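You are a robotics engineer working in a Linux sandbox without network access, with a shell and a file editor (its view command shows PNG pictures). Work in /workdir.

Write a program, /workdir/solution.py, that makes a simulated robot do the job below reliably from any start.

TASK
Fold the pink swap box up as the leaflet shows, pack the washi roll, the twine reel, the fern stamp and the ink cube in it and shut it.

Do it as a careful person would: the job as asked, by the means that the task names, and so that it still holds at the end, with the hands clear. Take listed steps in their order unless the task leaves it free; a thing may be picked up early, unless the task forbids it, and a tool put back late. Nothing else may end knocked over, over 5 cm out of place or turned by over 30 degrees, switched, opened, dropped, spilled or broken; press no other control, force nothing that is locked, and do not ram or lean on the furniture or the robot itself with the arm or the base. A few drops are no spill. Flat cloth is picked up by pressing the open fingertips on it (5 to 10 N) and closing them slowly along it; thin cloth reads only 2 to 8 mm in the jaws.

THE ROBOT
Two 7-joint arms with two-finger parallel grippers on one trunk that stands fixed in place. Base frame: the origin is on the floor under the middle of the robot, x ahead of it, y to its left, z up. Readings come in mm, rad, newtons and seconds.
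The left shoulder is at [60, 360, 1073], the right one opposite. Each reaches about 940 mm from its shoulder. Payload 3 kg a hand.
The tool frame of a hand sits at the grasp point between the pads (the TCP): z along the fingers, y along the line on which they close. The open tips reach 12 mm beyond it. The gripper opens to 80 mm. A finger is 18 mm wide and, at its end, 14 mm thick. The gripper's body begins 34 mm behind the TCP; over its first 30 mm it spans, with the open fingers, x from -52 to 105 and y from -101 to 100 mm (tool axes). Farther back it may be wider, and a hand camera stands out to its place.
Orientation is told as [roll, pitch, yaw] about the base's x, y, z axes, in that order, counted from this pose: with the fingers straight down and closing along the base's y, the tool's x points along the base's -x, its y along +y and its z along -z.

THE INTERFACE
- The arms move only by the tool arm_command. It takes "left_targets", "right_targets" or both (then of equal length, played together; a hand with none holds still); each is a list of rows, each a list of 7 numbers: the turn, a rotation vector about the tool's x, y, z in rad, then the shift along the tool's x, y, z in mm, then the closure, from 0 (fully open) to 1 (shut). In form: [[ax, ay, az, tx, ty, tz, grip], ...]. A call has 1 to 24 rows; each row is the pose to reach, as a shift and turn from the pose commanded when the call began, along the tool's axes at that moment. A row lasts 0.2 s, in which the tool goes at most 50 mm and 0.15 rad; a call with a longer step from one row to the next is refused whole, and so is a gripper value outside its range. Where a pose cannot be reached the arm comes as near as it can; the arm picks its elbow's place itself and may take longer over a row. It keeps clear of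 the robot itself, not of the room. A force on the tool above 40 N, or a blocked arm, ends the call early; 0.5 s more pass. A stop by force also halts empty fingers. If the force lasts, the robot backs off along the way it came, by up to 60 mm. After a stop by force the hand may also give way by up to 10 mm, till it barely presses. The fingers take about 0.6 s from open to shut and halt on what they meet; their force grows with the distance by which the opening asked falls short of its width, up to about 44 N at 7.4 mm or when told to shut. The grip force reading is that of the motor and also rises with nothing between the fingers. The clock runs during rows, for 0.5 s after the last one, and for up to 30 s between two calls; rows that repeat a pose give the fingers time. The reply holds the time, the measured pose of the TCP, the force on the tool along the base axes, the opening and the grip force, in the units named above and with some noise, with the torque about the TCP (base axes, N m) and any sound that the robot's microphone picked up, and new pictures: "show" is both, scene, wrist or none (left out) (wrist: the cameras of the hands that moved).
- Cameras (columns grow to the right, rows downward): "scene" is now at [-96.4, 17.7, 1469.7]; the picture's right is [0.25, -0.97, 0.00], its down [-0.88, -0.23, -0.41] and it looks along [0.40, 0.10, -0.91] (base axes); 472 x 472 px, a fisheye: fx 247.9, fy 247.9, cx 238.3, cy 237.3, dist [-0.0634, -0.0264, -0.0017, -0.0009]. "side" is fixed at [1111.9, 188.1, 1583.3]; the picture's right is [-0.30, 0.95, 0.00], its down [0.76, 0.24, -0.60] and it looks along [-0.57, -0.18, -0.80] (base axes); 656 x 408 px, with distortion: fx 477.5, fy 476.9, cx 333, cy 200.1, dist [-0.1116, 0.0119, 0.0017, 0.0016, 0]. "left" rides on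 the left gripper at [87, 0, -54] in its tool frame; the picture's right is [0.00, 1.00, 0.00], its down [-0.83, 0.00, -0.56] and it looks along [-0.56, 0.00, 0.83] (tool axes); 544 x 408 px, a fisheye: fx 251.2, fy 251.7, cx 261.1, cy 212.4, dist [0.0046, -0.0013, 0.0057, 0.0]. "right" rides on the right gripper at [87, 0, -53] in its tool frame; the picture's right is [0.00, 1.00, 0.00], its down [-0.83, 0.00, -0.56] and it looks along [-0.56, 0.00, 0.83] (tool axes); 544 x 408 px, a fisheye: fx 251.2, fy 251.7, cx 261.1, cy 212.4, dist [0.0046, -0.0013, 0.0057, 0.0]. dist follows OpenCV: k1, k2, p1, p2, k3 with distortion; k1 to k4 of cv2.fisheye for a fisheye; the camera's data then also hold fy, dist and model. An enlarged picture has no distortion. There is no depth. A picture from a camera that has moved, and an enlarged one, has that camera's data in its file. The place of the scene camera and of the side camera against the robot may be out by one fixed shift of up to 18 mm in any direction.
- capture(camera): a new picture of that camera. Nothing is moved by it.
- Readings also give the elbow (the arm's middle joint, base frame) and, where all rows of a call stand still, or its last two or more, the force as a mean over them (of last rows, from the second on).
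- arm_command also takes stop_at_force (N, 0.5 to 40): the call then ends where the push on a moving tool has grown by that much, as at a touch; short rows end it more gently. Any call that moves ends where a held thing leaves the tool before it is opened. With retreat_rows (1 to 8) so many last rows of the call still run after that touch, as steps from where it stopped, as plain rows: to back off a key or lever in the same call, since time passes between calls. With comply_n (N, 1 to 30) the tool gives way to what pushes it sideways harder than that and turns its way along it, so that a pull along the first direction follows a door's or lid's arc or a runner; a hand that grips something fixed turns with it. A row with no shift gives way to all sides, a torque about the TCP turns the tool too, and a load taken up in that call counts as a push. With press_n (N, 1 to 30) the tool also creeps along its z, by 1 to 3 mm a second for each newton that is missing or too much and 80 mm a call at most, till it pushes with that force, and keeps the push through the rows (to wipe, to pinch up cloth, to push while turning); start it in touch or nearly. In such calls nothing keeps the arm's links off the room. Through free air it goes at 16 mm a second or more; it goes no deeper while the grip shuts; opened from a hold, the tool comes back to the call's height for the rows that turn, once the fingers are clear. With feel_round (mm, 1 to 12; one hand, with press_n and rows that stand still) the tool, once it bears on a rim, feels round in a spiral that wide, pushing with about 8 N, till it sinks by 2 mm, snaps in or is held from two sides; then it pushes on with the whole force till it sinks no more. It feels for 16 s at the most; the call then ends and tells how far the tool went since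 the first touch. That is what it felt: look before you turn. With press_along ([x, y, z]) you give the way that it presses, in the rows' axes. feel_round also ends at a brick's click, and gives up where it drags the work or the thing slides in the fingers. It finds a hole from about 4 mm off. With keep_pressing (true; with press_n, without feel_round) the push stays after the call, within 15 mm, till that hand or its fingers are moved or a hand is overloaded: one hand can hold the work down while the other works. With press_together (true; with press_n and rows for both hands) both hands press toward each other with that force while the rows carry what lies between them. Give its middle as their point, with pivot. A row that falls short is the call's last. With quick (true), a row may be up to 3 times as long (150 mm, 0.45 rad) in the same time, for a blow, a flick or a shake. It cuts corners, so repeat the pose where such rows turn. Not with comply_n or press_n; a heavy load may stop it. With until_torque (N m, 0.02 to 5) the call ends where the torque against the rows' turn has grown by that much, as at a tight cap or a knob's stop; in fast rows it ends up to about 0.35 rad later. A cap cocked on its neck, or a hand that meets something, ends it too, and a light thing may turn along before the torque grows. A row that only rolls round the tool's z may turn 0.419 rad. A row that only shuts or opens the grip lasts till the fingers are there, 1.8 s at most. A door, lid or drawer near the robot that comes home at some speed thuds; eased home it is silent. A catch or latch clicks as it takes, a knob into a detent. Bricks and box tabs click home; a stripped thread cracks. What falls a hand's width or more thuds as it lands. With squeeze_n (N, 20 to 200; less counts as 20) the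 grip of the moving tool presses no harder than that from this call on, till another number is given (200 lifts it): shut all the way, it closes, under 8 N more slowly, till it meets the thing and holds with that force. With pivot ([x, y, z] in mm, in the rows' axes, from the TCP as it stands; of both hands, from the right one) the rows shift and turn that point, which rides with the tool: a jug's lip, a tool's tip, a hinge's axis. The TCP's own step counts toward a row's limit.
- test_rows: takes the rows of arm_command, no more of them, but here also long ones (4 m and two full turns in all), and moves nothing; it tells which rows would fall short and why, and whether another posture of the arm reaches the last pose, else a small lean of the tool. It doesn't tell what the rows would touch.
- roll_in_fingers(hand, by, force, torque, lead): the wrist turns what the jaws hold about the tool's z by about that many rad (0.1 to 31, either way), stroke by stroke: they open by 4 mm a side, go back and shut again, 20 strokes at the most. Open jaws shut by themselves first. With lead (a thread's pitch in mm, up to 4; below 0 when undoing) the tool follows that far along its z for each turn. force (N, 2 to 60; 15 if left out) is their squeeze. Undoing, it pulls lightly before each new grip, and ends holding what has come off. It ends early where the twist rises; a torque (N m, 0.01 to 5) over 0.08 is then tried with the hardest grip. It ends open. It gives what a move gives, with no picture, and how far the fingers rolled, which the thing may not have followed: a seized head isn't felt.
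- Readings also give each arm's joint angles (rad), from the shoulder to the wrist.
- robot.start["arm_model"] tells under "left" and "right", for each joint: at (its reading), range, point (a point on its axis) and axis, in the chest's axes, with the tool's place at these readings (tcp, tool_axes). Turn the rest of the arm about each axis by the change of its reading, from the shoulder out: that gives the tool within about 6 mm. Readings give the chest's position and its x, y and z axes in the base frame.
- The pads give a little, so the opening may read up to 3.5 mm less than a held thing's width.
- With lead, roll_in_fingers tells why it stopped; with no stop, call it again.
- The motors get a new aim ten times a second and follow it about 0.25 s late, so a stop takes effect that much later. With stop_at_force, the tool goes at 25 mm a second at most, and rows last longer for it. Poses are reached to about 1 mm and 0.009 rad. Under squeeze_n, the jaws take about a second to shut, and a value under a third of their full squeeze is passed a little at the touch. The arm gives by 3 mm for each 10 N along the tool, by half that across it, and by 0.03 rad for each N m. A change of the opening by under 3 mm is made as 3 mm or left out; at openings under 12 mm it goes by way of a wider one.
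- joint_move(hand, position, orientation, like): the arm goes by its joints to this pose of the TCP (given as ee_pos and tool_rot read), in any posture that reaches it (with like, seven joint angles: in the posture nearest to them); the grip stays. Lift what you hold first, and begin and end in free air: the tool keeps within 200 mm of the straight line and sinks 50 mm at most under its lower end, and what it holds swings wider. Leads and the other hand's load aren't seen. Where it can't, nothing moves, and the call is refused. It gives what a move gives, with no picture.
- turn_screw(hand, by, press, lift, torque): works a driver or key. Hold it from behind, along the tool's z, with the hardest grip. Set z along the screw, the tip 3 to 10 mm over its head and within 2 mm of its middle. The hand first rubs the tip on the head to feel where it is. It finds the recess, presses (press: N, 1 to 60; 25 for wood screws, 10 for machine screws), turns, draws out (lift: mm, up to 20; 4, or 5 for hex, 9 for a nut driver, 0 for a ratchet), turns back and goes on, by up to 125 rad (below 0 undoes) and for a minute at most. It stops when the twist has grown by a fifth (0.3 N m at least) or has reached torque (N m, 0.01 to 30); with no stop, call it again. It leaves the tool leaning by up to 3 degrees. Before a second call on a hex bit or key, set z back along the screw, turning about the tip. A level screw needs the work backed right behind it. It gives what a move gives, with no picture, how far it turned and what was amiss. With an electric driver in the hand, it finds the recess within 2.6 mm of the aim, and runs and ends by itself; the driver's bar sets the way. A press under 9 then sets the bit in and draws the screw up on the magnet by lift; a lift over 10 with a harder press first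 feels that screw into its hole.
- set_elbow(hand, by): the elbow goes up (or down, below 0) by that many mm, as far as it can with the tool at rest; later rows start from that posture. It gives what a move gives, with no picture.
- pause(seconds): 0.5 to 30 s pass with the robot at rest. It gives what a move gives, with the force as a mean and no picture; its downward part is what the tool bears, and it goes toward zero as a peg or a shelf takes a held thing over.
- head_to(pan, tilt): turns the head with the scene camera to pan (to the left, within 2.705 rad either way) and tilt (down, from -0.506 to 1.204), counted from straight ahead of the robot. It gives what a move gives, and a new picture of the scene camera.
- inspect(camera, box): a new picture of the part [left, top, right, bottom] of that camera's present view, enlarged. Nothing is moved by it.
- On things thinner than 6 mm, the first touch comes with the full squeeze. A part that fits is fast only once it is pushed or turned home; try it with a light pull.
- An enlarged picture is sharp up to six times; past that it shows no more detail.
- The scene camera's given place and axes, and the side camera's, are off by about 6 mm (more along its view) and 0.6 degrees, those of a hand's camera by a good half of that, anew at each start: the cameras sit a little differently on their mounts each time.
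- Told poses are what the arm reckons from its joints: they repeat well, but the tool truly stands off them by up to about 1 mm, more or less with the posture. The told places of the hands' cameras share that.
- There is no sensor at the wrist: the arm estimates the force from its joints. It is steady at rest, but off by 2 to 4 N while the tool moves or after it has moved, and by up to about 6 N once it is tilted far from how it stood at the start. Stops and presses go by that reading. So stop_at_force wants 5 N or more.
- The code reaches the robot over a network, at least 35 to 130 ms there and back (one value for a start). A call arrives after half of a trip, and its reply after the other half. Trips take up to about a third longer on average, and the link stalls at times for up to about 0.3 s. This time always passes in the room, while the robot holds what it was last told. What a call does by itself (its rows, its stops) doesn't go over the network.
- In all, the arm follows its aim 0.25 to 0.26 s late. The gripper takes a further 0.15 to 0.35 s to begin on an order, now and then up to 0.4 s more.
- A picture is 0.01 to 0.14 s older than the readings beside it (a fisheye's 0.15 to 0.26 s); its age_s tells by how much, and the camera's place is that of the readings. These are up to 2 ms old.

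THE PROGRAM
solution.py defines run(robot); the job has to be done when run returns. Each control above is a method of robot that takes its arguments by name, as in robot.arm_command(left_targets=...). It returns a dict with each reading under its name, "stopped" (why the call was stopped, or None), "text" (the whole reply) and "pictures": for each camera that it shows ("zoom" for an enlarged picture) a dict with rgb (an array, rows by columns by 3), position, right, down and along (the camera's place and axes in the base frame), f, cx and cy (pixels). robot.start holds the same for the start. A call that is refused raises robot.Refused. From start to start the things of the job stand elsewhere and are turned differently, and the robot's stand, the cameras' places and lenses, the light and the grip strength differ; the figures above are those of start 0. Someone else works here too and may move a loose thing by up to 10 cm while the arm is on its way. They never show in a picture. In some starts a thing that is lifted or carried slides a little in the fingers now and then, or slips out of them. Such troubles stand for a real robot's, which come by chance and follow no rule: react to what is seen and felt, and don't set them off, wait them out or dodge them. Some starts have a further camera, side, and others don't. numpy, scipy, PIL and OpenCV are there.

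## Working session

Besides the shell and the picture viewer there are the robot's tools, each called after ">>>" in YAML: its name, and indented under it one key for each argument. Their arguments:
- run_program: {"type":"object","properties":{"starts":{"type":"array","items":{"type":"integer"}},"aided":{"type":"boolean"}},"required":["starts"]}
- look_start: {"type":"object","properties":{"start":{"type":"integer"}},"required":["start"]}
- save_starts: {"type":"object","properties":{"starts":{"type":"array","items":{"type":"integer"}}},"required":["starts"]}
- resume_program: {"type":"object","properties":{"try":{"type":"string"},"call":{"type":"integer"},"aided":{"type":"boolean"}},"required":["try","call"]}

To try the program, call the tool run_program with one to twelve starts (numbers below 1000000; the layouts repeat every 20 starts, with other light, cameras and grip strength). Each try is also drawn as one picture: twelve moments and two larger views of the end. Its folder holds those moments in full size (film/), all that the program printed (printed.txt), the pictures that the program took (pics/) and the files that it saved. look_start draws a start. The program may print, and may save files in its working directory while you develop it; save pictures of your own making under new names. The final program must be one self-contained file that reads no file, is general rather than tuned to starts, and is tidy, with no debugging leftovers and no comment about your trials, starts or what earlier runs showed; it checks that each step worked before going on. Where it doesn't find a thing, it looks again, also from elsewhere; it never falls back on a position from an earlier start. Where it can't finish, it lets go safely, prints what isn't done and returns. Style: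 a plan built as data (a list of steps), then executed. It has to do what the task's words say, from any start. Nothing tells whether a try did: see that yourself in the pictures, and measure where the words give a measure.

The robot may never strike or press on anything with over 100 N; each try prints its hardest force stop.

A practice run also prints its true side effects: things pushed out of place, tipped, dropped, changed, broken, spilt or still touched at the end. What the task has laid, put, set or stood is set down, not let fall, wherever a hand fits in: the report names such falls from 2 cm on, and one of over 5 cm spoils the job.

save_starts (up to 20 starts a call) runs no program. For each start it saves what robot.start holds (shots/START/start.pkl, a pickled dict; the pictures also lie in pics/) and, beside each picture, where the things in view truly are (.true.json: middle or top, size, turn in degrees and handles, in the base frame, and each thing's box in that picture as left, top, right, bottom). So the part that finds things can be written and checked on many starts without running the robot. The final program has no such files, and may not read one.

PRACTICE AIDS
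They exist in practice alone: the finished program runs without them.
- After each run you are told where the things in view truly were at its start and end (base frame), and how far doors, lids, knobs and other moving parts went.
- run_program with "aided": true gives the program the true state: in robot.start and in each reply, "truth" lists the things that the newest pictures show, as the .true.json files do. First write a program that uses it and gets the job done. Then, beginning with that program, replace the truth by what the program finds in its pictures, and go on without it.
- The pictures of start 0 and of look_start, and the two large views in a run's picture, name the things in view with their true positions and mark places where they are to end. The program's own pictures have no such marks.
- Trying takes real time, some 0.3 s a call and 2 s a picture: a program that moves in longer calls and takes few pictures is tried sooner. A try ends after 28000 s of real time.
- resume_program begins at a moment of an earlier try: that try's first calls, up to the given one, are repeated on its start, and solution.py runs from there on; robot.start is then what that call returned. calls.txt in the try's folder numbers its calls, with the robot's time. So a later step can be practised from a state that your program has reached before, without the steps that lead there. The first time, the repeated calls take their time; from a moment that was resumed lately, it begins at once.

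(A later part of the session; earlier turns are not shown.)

View /workdir/my/a.png

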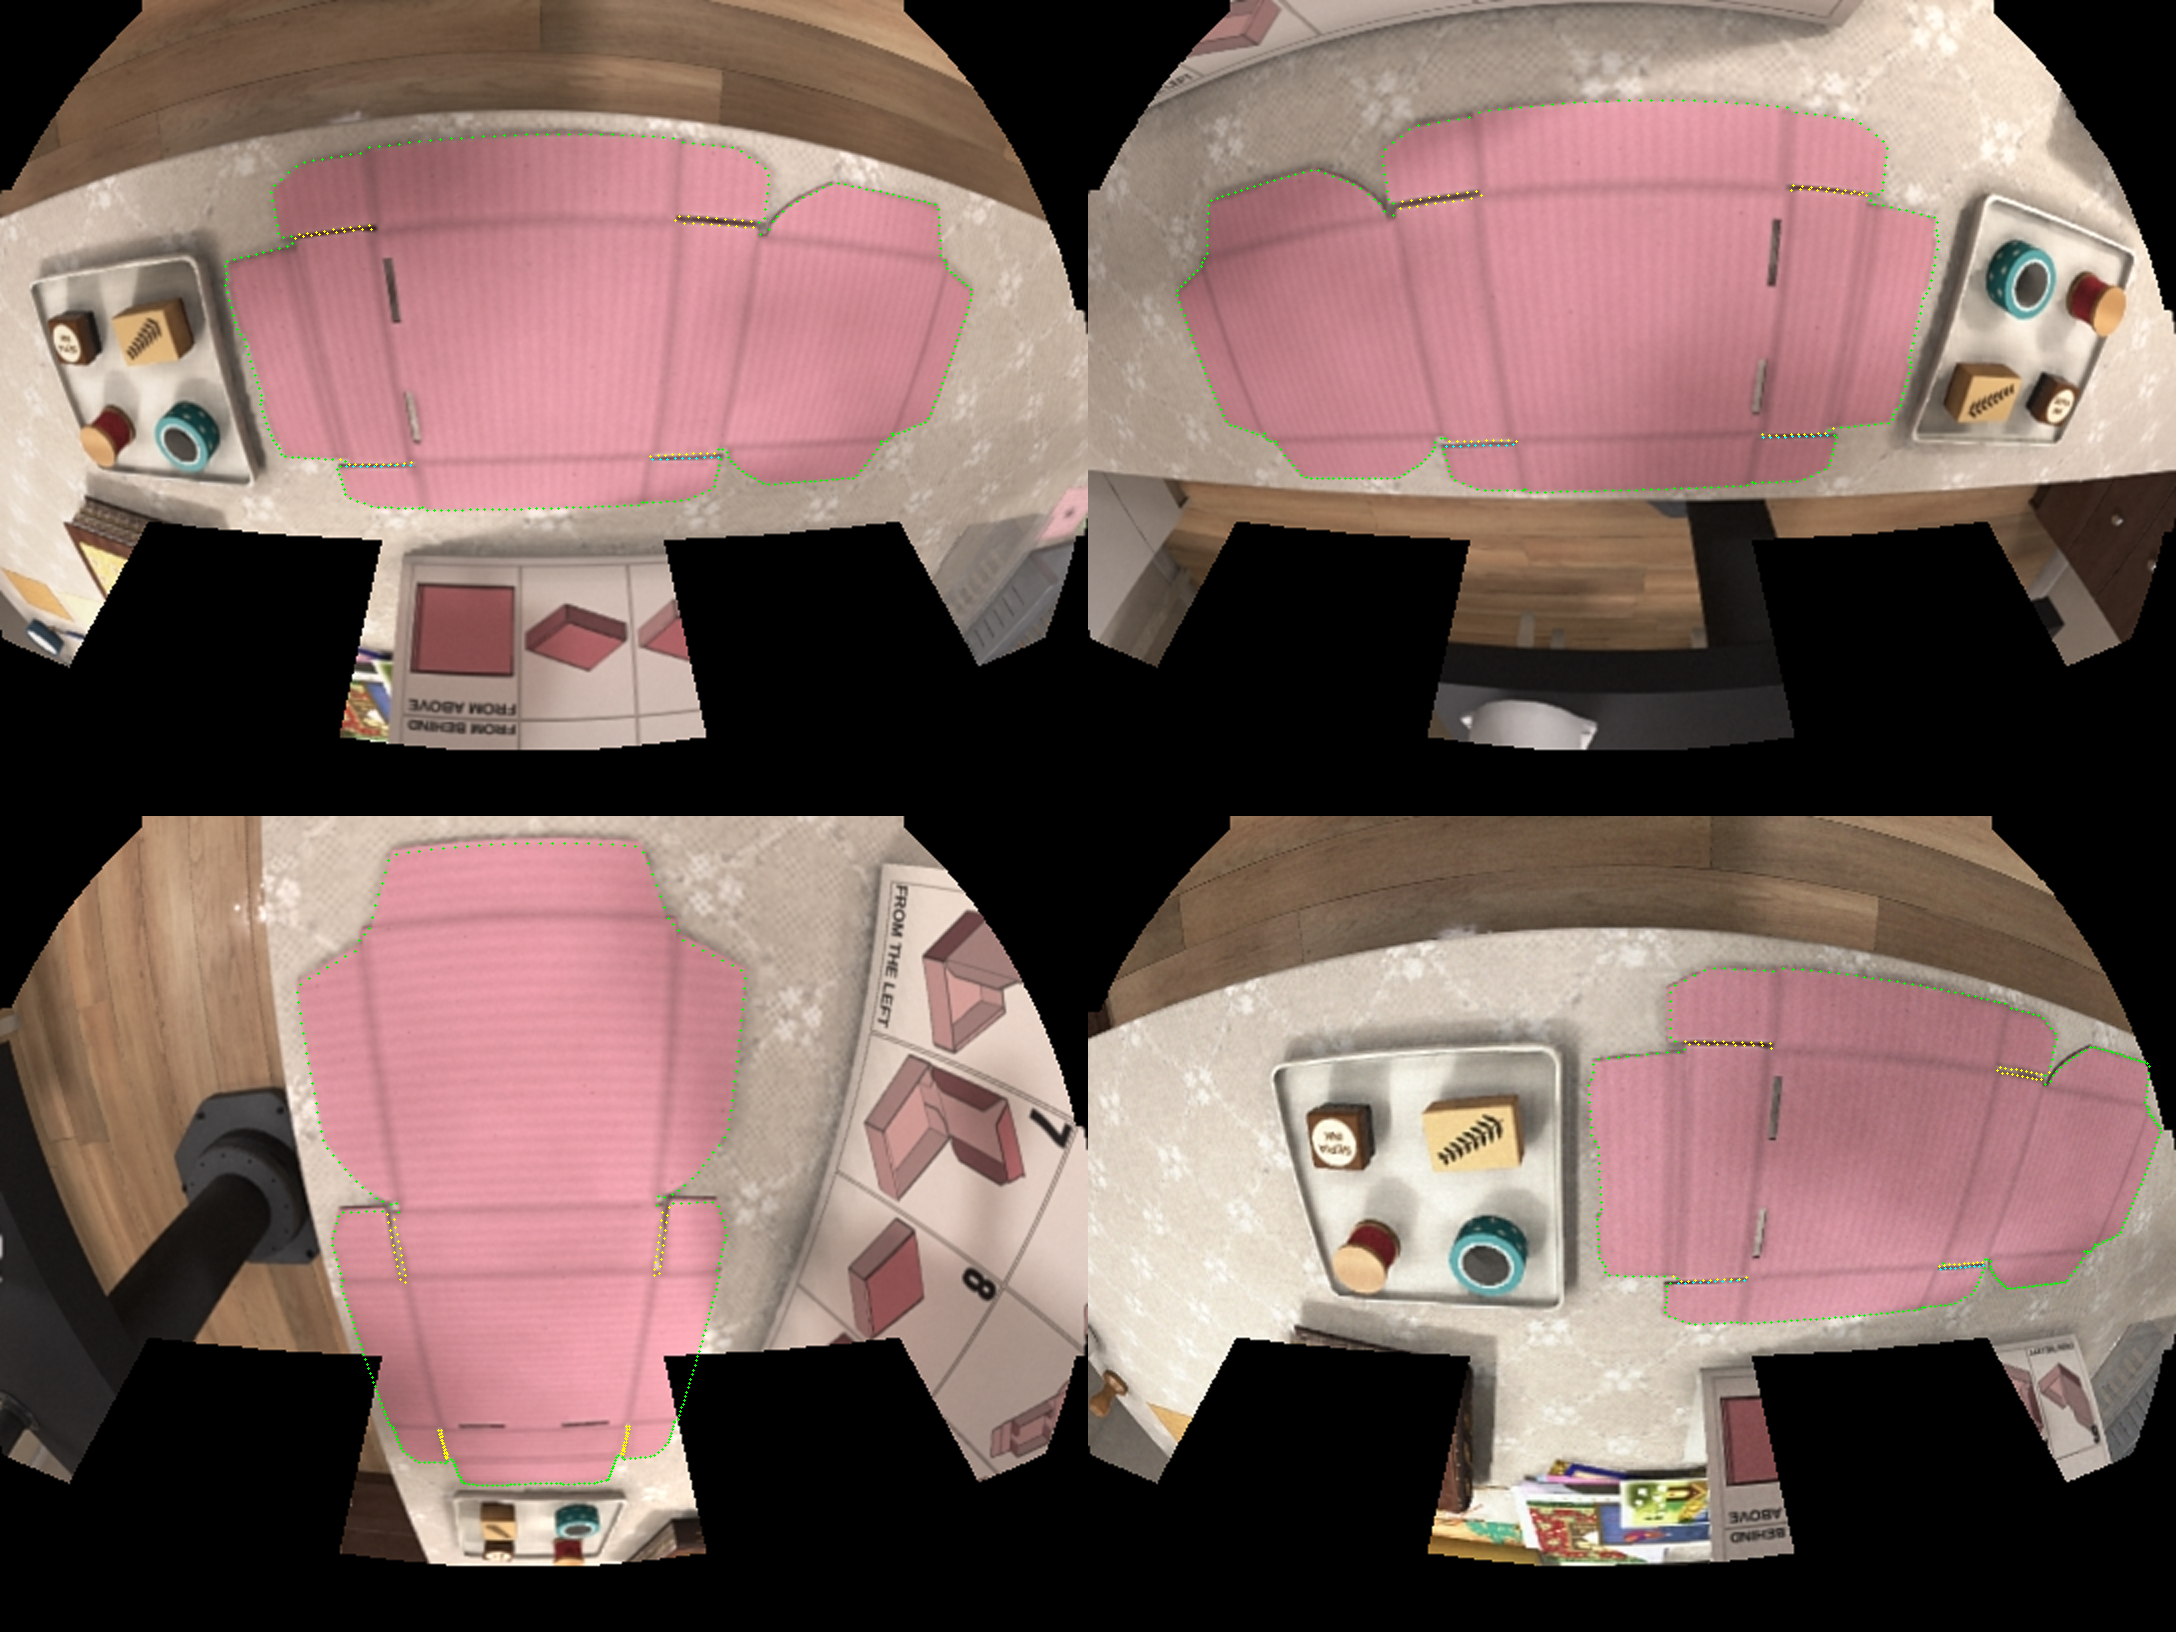

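```bash
cd /workdir; wc -l src/*; cat src/1_head.py src/2_arms.py
```

```text
   50 src/1_head.py
  164 src/2_arms.py
   80 src/3_model.py
  238 src/4a_view.py
  519 src/5_job.py
   78 src/6_plan.py
    6 src/dev_pack.py
   61 src/dev_sight.py
   24 src/dev_tail.py
 1220 total
"""Folds the pink swap box as its leaflet shows, packs the four goods in it and shuts it.

Lengths are in mm and angles in degrees. Most places are given in the box frame: its origin lies on
the table under the middle of the box's floor, x points to the far side, y to the lid and z up.
"""
import re
from dataclasses import dataclass, field
from typing import Callable, NamedTuple, Optional

import cv2
import numpy as np
from scipy.optimize import least_squares
from scipy.spatial.transform import Rotation

HANDS = ('left', 'right')
OTHER = {'left': 'right', 'right': 'left'}
UP = np.array([0.0, 0.0, 1.0])


class Trouble(Exception):
    """Something did not go as planned; the step may be tried again."""


def vec(*values):
    return np.array(values, float)


def sin(degrees):
    return np.sin(np.radians(degrees))


def cos(degrees):
    return np.cos(np.radians(degrees))


def turn(x=0.0, y=0.0, z=0.0):
    """The matrix of a rotation vector in degrees."""
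    return cv2.Rodrigues(np.radians(vec(x, y, z)))[0]


def wrap(angle, middle=0.0, period=360.0):
    """The like of the angle that lies nearest to the middle."""
    return (angle - middle + period / 2) % period + middle - period / 2


def span(first, last, step):
    """Evenly spaced values from first to last, no further apart than step."""
    return np.linspace(first, last, int(np.ceil(abs(last - first) / step - 1e-9)) + 1)


# ---------------------------------------------------------------------------------------------- arms

FINGERS_DOWN = np.diag([-1.0, 1.0, -1.0])
TIP = (0, 0, 12)                            # the end of the fingers, in tool axes
FINGER_WIDTH, FINGER_THICKNESS, FULL_OPENING = 18.0, 13.3, 80.0
SHOULDER = {'left': vec(60, 360), 'right': vec(60, -360)}
MIDDLE_YAW = {'left': -45.0, 'right': 45.0}     # of the wrist's range, seen from the shoulder


def attitude(yaw, to_x=0.0, to_y=0.0):
    """Fingers down and turned by yaw, with the wrist leaning toward x and y by so many degrees."""
    return turn(-to_y, to_x, 0) @ turn(z=yaw) @ FINGERS_DOWN


class Pose(NamedTuple):
    """A place of the tool in the base frame, and the jaws' opening (None keeps it)."""
    position: np.ndarray
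    axes: np.ndarray
    width: Optional[float] = None

    def raised(self, by):
        return self._replace(position=self.position + by * UP)

    def turned(self, rotation, about):
        return Pose(about + rotation @ (self.position - about), rotation @ self.axes, self.width)

    @property
    def tip(self):
        return self.position + self.axes @ TIP


class Arms:
    """Plays paths of base-frame poses on the robot and keeps its latest readings."""

    def __init__(self, robot):
        self.robot = robot
        self.reply = robot.start
        self.aim = {hand: self.measured(hand)._replace(width=self.opening(hand)) for hand in HANDS}
        self.carrying = False
        self.heard = ''

    def measured(self, hand):
        axes = Rotation.from_euler('xyz', self.reply[f'{hand}_tool_rot']).as_matrix() @ FINGERS_DOWN
        return Pose(vec(*self.reply[f'{hand}_ee_pos']), axes)

    def opening(self, hand):
        return min(max(self.reply[f'{hand}_width'], 0.0), FULL_OPENING)

    def force(self, hand):
        return vec(*self.reply[f'{hand}_contact_force'])

    def settle(self, hand):
        """Counts the next rows from where the hand really is."""
        self.aim[hand] = self.measured(hand)._replace(width=self.aim[hand].width)

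    def pause(self, seconds):
        self.reply = self.robot.pause(seconds=seconds)

    @staticmethod
    def _numbers(hand, pose):
        """A pose as position, yaw, leans and opening, with the yaw inside the wrist's range."""
        back = -pose.axes[:, 2]
        lean = back[:2] * np.degrees(np.arccos(min(back[2], 1.0))) / max(np.hypot(*back[:2]), 1e-9)
        level = turn(lean[1], -lean[0], 0) @ pose.axes @ FINGERS_DOWN
        reach = pose.position[:2] - SHOULDER[hand]
        middle = MIDDLE_YAW[hand] + np.degrees(np.arctan2(reach[1], reach[0]))
        yaw = wrap(np.degrees(np.arctan2(level[1, 0], level[0, 0])), middle)
        return vec(*pose.position, yaw, *lean, pose.width)

    def _rows(self, paths, step, swing):
        """Cuts the paths into rows of equal count, none longer than step and swing."""
        rows = {hand: [] for hand in paths}
        start = dict(self.aim)
        for poses in zip(*paths.values()):
            legs = {}
            for hand, pose in zip(paths, poses):
                pose = pose if pose.width is not None else pose._replace(width=start[hand].width)
                legs[hand] = self._numbers(hand, start[hand]), self._numbers(hand, pose)
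                start[hand] = pose
            count = max(max(np.linalg.norm((b - a)[:3]) / step, np.linalg.norm((b - a)[3:6]) / swing)
                        for a, b in legs.values())
            for hand, (a, b) in legs.items():
                for n in np.linspace(a, b, max(1, int(np.ceil(count - 1e-6))) + 1)[1:]:
                    rows[hand].append(Pose(n[:3], attitude(*n[3:6]), n[6]))
        return rows

    def _target(self, hand, pose):
        now = self.aim[hand]
        rotation = Rotation.from_matrix(now.axes.T @ pose.axes).as_rotvec()
        closure = np.clip(1 - pose.width / FULL_OPENING, 0, 1)
        return [float(v) for v in (*rotation, *now.axes.T @ (pose.position - now.position), closure)]

    def move(self, paths, step=45.0, swing=6.8, dwell=0, **options):
        """Plays a list of poses for each hand. Returns False where the touch asked for ended it."""
        rows = self._rows(paths, step, swing)
        rows = {hand: poses + poses[-1:] * dwell for hand, poses in rows.items()}
        while any(rows.values()):
            batch = {hand: poses[:24] for hand, poses in rows.items()}
            targets = {f'{hand}_targets': [self._target(hand, p) for p in batch[hand]] for hand in batch}
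            self.reply = self.robot.arm_command(**targets, **options)
            text, stopped = self.reply['text'], self.reply['stopped'] or ''
            self.heard += ' '.join(re.findall(r'heard:.*', text))
            row = re.search(r'row (\d+)', stopped)
            played = int(row.group(1)) if row else 24
            short = 'out of reach' in text
            for hand, poses in batch.items():
                self.aim[hand] = goal = poses[:played][-1]
                if stopped or short or 'press_n' in options:
                    self.settle(hand)
                if short and np.linalg.norm(self.aim[hand].position - goal.position) > 6:
                    raise Trouble('a pose is out of reach')
            if 'as much as' in stopped:
                return False
            if stopped and (self.carrying or 'left the tool' not in stopped):
                raise Trouble(stopped)
            rows = {hand: poses[played:] for hand, poses in rows.items()}
            if stopped:
                rows = self._rows(rows, step, swing)
        return True

    def go(self, hand, *poses, **options):
        return self.move({hand: poses}, **options)

    def jaws(self, hand, width, **options):
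        self.go(hand, self.aim[hand]._replace(width=width), dwell=3, **options)

    def bear(self, hand, newtons, keep=True):
        """Pushes straight down with a force; with keep the push stays while the other hand works."""
        way = [float(v) for v in -UP @ self.aim[hand].axes]
        self.go(hand, self.aim[hand], dwell=6, press_n=newtons, press_along=way, keep_pressing=keep)

    def rise(self, hand, height):
        """Goes straight up until the fingertips are at that height, if they are lower."""
        if height > self.aim[hand].tip[2] + 1:
            self.go(hand, self.aim[hand].raised(height - self.aim[hand].tip[2]), step=30, dwell=1)
            self.settle(hand)

    def untwist(self, hand):
        """Brings the elbow back over the arm where the shoulder has wound itself up."""
        joints = self.reply[f'{hand}_joint angles']
        if abs(joints[2]) < 1.0:
            return
        reach = self.aim[hand].position[:2] - SHOULDER[hand]
        heading = np.arctan2(reach[1], reach[0]) * np.sign(MIDDLE_YAW[hand])
        like = [float(v) for v in (heading, 0, 0, joints[3], 0, joints[5], joints[6])]
        try:
            self.reply = self.robot.joint_move(hand=hand, like=like,
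                                               position=list(self.reply[f'{hand}_ee_pos']),
                                               orientation=list(self.reply[f'{hand}_tool_rot']))
        except self.robot.Refused:
            return
        self.settle(hand)

    def fly(self, hand, pose, height, **options):
        """Goes to a pose by way of free air: up to the height, across, and straight down."""
        self.rise(hand, height)
        above = pose.raised(max(0.0, height - pose.tip[2]))
        self.go(hand, above, dwell=1)
        self.untwist(hand)
        if above.position[2] > pose.position[2] + 1:
            self.go(hand, pose, dwell=1, **options)
        self.settle(hand)
```

```bash
cd /workdir; cat src/3_model.py src/4a_view.py
```

```text
# ---------------------------------------------------------------------------------------------- the box

CARD = 2.8
FLOOR_X, FLOOR_Y = 74.0, 79.0               # from the middle to the creases round the floor
WALL, WALL_TOP = 43.5, 6.0
LID_X, LID_LENGTH = 70.0, 145.5
SIDE_WIDTH, WING_WIDTH, TUCK_WIDTH = 42.0, 33.5, 35.0
EAR_Y = 75.5
RIM = WALL + CARD                           # height of the standing walls
FRONT_MIDDLE = -FLOOR_Y + WALL_TOP / 2      # y of the middle of the double front wall


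class Panel(NamedTuple):
    """A part of the flat blank; it folds up about the line from hinge along axis."""
    parent: Optional[str]
    hinge: tuple
    axis: tuple
    outline: tuple


def both_halves(*points):
    return points + tuple((-x, y) for x, y in reversed(points))


def build_panels():
    panels = {
        'floor': Panel(None, (0, 0), (1, 0), both_halves((74, -79), (74, 79))),
        'front wall': Panel('floor', (0, -79), (-1, 0), both_halves((75, -122), (75, -79))),
        'wall top': Panel('front wall', (0, -122), (-1, 0), both_halves((71, -128), (71, -122))),
        'inner wall': Panel('wall top', (0, -128), (-1, 0), both_halves(
            (22, -168), (24, -171), (57, -171), (59, -168), (68, -168), (71, -128))),
        'back wall': Panel('floor', (0, 79), (1, 0), both_halves((73, 79), (73, 122.5))),
        'lid': Panel('back wall', (0, 122.5), (1, 0), both_halves((70, 122.5), (70, 268))),
        'tuck': Panel('lid', (0, 268), (1, 0), both_halves((66, 268), (53, 303))),
    }
    far = {
        'side': Panel('floor', (74, 0), (0, -1), ((74, -75), (116, -75), (116, 76), (74, 76))),
        'front ear': Panel('{} side', (0, -75), (-1, 0),
                           ((76.5, -75), (76.5, -129), (104, -129), (114, -110), (114, -75))),
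        'back ear': Panel('{} side', (0, 76), (1, 0),
                          ((76.5, 76), (114, 76), (114, 107), (104, 126), (76.5, 126))),
        'wing': Panel('lid', (70, 0), (0, -1), ((70, 129), (76, 130.5), (82, 135), (89, 143), (96, 154),
                                                (103.5, 167), (103.5, 249), (70, 262))),
    }
    for name, p in far.items():
        for side, s in (('far', 1), ('near', -1)):
            panels[f'{side} {name}'] = Panel(p.parent.format(side), (s * p.hinge[0], p.hinge[1]),
                                             (p.axis[0], s * p.axis[1]),
                                             tuple((s * x, y) for x, y in p.outline[::s]))
    return panels


PANELS = build_panels()


class Item(NamedTuple):
    """One of the goods: its size, and where and with which yaw of the hand it is set in the box."""
    name: str
    length: float
    width: float                            # the size that the jaws close on
    height: float
    is_round: bool
    slot: tuple
    slot_yaw: float


ITEMS = (
    Item('washi roll', 45, 45, 20, True, (-28, 37), 155),
    Item('twine reel', 36, 36, 30, True, (29, 38), 25),
    Item('fern stamp', 48, 34, 22, False, (29, -23), 180),
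    Item('ink cube', 34, 34, 21, False, (-30, -23), 180),
)


class Spot(NamedTuple):
    """Where an item stands: the middle of its foot in the base frame, and its turn."""
    foot: np.ndarray
    yaw: float


# ---------------------------------------------------------------------------------------------- pictures

def read(image, pixels):
    """The image's values at sub-pixel places; NaN outside it."""
    flat = pixels.reshape(-1, pixels.shape[-2], 2).astype(np.float32)
    values = cv2.remap(image, flat, None, cv2.INTER_LINEAR, borderValue=(np.nan,) * 4)
    return values.reshape(pixels.shape[:-1] + image.shape[2:])


class View:
    """A picture and its camera. The mount is a shift and a turn that correct the camera's told place."""

    def __init__(self, picture, camera, tool=None, mount=np.zeros(6)):
        self.camera, self.picture = camera, picture
        self.told_axes = np.array([picture[axis] for axis in ('right', 'down', 'along')], float)
        self.remount(mount)
        self.rgb = picture['rgb'].astype(np.float32)
        hidden = self._hidden(tool)
        red, green, blue = cv2.split(self.rgb)
        light, chroma = red + green + blue, red + blue - 2 * green
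        lit = ~hidden & (light > np.median(light[~hidden]) * 0.6)
        chroma -= light * np.percentile(chroma[lit] / light[lit], 35)
        self.pink = np.clip(cv2.GaussianBlur(chroma / (light + 60), (0, 0), 0.8) / 0.06 - 1.2, -1, 1) * ~hidden
        self.chroma = np.where(hidden, np.nan, cv2.GaussianBlur(chroma, (0, 0), 0.6)).astype(np.float32)
        self.shade = np.where(hidden, np.nan, cv2.GaussianBlur(np.log(light + 40), (0, 0), 0.6)).astype(np.float32)
        self.rgb[hidden] = np.nan

    def remount(self, mount):
        self.position = vec(*self.picture['position']) + mount[:3] @ self.told_axes
        self.axes = turn(*mount[3:]) @ self.told_axes

    def _hidden(self, tool):
        """The pixels that lie outside the lens's circle or show the camera's own open gripper."""
        hidden = cv2.erode(self.rgb.max(axis=2), np.ones((3, 3))) < 0
        dark = (cv2.blur(self.rgb.max(axis=2), (5, 5)) < 12).astype(np.uint8)
        rows, columns = np.indices(dark.shape)
        off_axis = np.hypot(columns - self.picture['cx'], rows - self.picture['cy']) / self.picture['f']
        hidden = (cv2.dilate(dark, np.ones((11, 11))) > 0) & (off_axis > 0.85)
        if tool is not None:
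            for y0, y1, z in ((-95, -30, 17), (30, 95, 17), (-250, 250, -27)):
                outline = [(10, y, z) for y in span(y0, y1, 10)] + [(10, y, -60) for y in span(y1, y0, 10)]
                hidden |= self.cover([tool.position + np.array(outline) @ tool.axes.T]) > 0
        return hidden

    def project(self, points):
        local = (points - self.position) @ self.axes.T
        aside = np.hypot(local[..., 0], local[..., 1]) + 1e-9
        angle = np.arctan2(aside, local[..., 2])
        bent = angle * np.polyval([*self.picture['dist'][3::-1], 1], np.minimum(angle, 1.3) ** 2)
        focal, middle = (self.picture['f'], self.picture['fy']), (self.picture['cx'], self.picture['cy'])
        return local[..., :2] * (bent / aside)[..., None] * focal + middle

    def cover(self, outlines):
        """A mask of the pixels inside any of these outlines."""
        mask = np.zeros(self.rgb.shape[:2], np.uint8)
        for outline in outlines:
            cv2.fillPoly(mask, [np.round(self.project(outline) * 16).astype(np.int32)], 1, shift=4)
        return mask

    def from_above(self, image, middle, half, step=1.0):
        """What the image shows of a level square round a point; rows run along y, columns along x."""
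        x, y = np.meshgrid(*[np.arange(-half, half + step / 2, step)] * 2)
        return read(image, self.project(middle + np.dstack((x, y, 0 * x))))


# ---------------------------------------------------------------------------------------------- the box in pictures

FLAT_ORIGIN = vec(120, 175)


def draw_flat_blank():
    """The number of the panel, counted from 1, at each millimetre of the flat blank."""
    flat = np.zeros((484, 241), np.uint8)
    for number, panel in enumerate(PANELS.values(), 1):
        cv2.fillPoly(flat, [np.round(np.array(panel.outline) + FLAT_ORIGIN).astype(np.int32)], number)
    return flat


def trace_rims():
    """Points along the panels' outlines: their panel, place and outward direction on the flat blank."""
    rows = []
    for number, panel in enumerate(PANELS.values()):
        corners = np.array(panel.outline, float)
        sense = np.sign(cv2.contourArea(corners.astype(np.float32), True))
        for a, b in zip(corners, np.roll(corners, -1, axis=0)):
            count = max(1, round(np.linalg.norm(b - a) / 5))
            outward = sense * vec(b[1] - a[1], a[0] - b[0]) / np.linalg.norm(b - a)
            rows += [(number, *a + (b - a) * (k + 0.5) / count, 0, *outward, 0) for k in range(count)]
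    rows = np.array(rows)
    return rows[:, 0].astype(int), rows[:, 1:4], rows[:, 4:]


FLAT_BLANK = draw_flat_blank()
RIM_PANEL, RIM_POINT, RIM_OUTWARD = trace_rims()
CREASES = list(PANELS)[1:]


def is_cut(panel, point, outward):
    """Whether the outline is a cut edge at this point, and not a crease."""
    name = list(PANELS)[panel]
    column, row = np.round((point + 1.8 * outward)[:2] + FLAT_ORIGIN).astype(int)
    beyond = list(PANELS)[FLAT_BLANK[row, column] - 1] if FLAT_BLANK[row, column] else ''
    return not beyond or name != PANELS[beyond].parent and beyond != PANELS[name].parent


RIM_IS_CUT = np.array([is_cut(*rim) for rim in zip(RIM_PANEL, RIM_POINT, RIM_OUTWARD)])


class Shape:
    """The box at a state: x, y and yaw of its floor, then the angles of its creases."""

    def __init__(self, state, table):
        frames = {'floor': (turn(z=state[2]), vec(*state[:2], table + CARD / 2))}
        for name, angle in zip(CREASES, state[3:]):
            panel = PANELS[name]
            axes, origin = frames[panel.parent]
            folded = axes @ turn(*vec(*panel.axis) * angle)
            frames[name] = folded, origin + (axes - folded)[:, :2] @ panel.hinge
        self.axes, self.origins = map(np.array, zip(*frames.values()))
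        self.outward = np.einsum('nij,nj->ni', self.axes[RIM_PANEL], RIM_OUTWARD)
        self.middle_rim = np.einsum('nij,nj->ni', self.axes[RIM_PANEL], RIM_POINT) + self.origins[RIM_PANEL]

    def rim(self, view):
        """The outlines of the faces that are turned to the camera."""
        normals = self.axes[:, :, 2]
        facing = np.tanh(((view.position - self.origins) * normals).sum(axis=1) / 10)
        return self.middle_rim + (normals * facing[:, None] * CARD / 2)[RIM_PANEL]

    def cover(self, view):
        return view.cover(np.split(self.rim(view), np.flatnonzero(np.diff(RIM_PANEL)) + 1))

    def first_hit(self, view, points):
        """How far before each point its line of sight first meets card; -inf where it meets none."""
        eye = np.einsum('pji,pj->pi', self.axes, view.position - self.origins)[:, None]
        rays = (points - view.position) @ self.axes
        share = -eye[..., 2] / (rays[..., 2] + 1e-9)
        spot = np.clip(eye[..., :2] + share[..., None] * rays[..., :2] + FLAT_ORIGIN + 0.5,
                       0, vec(*FLAT_BLANK.shape[::-1]) - 1).astype(int)
        met = (FLAT_BLANK[spot[..., 1], spot[..., 0]] == np.arange(1, len(PANELS) + 1)[:, None]) & (share > 0)
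        return (1 - np.where(met, share, np.inf).min(axis=0)) * np.linalg.norm(points - view.position, axis=1)

    def edges(self, view):
        """The rim as the camera sees it."""
        rim = self.rim(view)
        along = np.cross(self.axes[RIM_PANEL, :, 2], self.outward)
        sight = (rim - view.position) / np.linalg.norm(rim - view.position, axis=1, keepdims=True)
        across = np.cross(along, sight)
        across *= np.sign((across * self.outward).sum(axis=1, keepdims=True)) / np.linalg.norm(
            across, axis=1, keepdims=True)
        pixels = view.project(rim)
        tangent, beyond = view.project(rim + along) - pixels, view.project(rim + across) - pixels
        normal = tangent[:, ::-1] * (1, -1)
        normal *= np.sign((normal * beyond).sum(axis=1, keepdims=True)) / np.linalg.norm(normal, axis=1, keepdims=True)
        face_on = abs((self.axes[RIM_PANEL, :, 2] * sight).sum(axis=1)) > 0.12
        seen = (self.first_hit(view, rim) < 7) & face_on
        skyline = seen & np.isinf(self.first_hit(view, rim + 3.5 * across))
        cut_shown = seen & RIM_IS_CUT & ((self.outward * sight).sum(axis=1) < -0.45)
        return Edges(pixels, normal, np.linalg.norm(tangent, axis=1), seen & RIM_IS_CUT, skyline, cut_shown)


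class Edges(NamedTuple):
    pixels: np.ndarray
    normal: np.ndarray                      # in the picture, away from the panel
    scale: np.ndarray                       # pixels for each millimetre along the edge
    cut: np.ndarray                         # a cut edge that nothing hides
    skyline: np.ndarray                     # an edge with no card behind it
    cut_shown: np.ndarray                   # a cut edge whose grey flutes face the camera

    def profiles(self, image, which, offsets):
        return read(image, self.pixels[which, None] + offsets[:, None] * self.normal[which, None])


def overlap(views, shape):
    """Pink pixels less other pixels under the shape."""
    return sum(float((view.pink * shape.cover(view)).sum()) for view in views)


def likeness(views, shape):
    """The overlap, plus a reward where a cut edge inside the outline lies on an edge of the picture."""
    total = overlap(views, shape)
    for view in views:
        edges = shape.edges(view)
        which = edges.cut & ~edges.skyline
        if which.any():
            inner, on, outer = edges.profiles(view.chroma, which, vec(-1.3, 0.8, 3)).T
            step = np.diff(edges.profiles(view.shade, which, vec(-1.5, 1.8)))[:, 0]
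            flutes = (np.minimum(inner, outer) - on) / (inner + 20) / 0.08
            evidence = np.clip(np.maximum(flutes, abs(step) / 0.2), 0, 1) - 0.35
            total += 15 * np.nansum(evidence * edges.scale[which])
    return total


def climb(score, state, moves):
    """Takes whichever of the moves raises the score, until none does."""
    best, improved = score(state), True
    while improved:
        improved = False
        for move in moves:
            for way in (move, -move):
                while (value := score(state + way)) > best:
                    state, best, improved = state + way, value, True
    return state, best


def match_edges(view, shape, reach):
    """Looks across each edge of the shape for the place where the pink ends."""
    edges = shape.edges(view)
    which = np.flatnonzero(edges.skyline | edges.cut_shown)
    offsets = np.arange(-reach - 1.5, reach + 1.6, 0.5)
    chroma = edges.profiles(view.chroma, which, offsets)
    fall = np.nan_to_num(chroma[:, :-4] - chroma[:, 4:])
    best = fall[:, 1:-1].argmax(axis=1) + 1
    before, peak, after = (fall[np.arange(len(best)), best + k] for k in (-1, 0, 1))
    found = np.isfinite(chroma).all(axis=1) & (peak > np.maximum(before, after)) & (
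        peak > np.where(edges.skyline[which], 0.25, 0.12) * np.maximum(np.nan_to_num(chroma).max(axis=1), 50))
    offset = offsets[best + 2] + 0.25 * (before - after) / np.minimum(before - 2 * peak + after, -1e-6)
    normal = edges.normal[which]
    share = found.sum() / max(np.isfinite(chroma).all(axis=1).sum(), 40)
    return which[found], normal[found], ((edges.pixels[which] * normal).sum(axis=1) + offset)[found], share


def fit_edges(views, start, spread, build, reaches=(7, 4, 2.5, 2)):
    """Refines the numbers from which build makes a shape. Returns them, and the share of edges that fit."""
    numbers = start
    for reach in reaches:
        shape = build(numbers)
        matches = [match_edges(view, shape, reach) for view in views]

        def misfit(steps):
            shape = build(start + steps * spread)
            off = np.concatenate([(view.project(shape.rim(view)[which]) * normal).sum(axis=1) - place
                                  for view, (which, normal, place, _) in zip(views, matches)])
            soft = reach / 4
            return np.concatenate((np.sign(off) * soft * np.sqrt(np.log1p((off / soft) ** 2)), steps))

        numbers = start + least_squares(misfit, (numbers - start) / spread, diff_step=None, max_nfev=8).x * spread
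    build(numbers)
    return numbers, [match[3] for match in matches]
```

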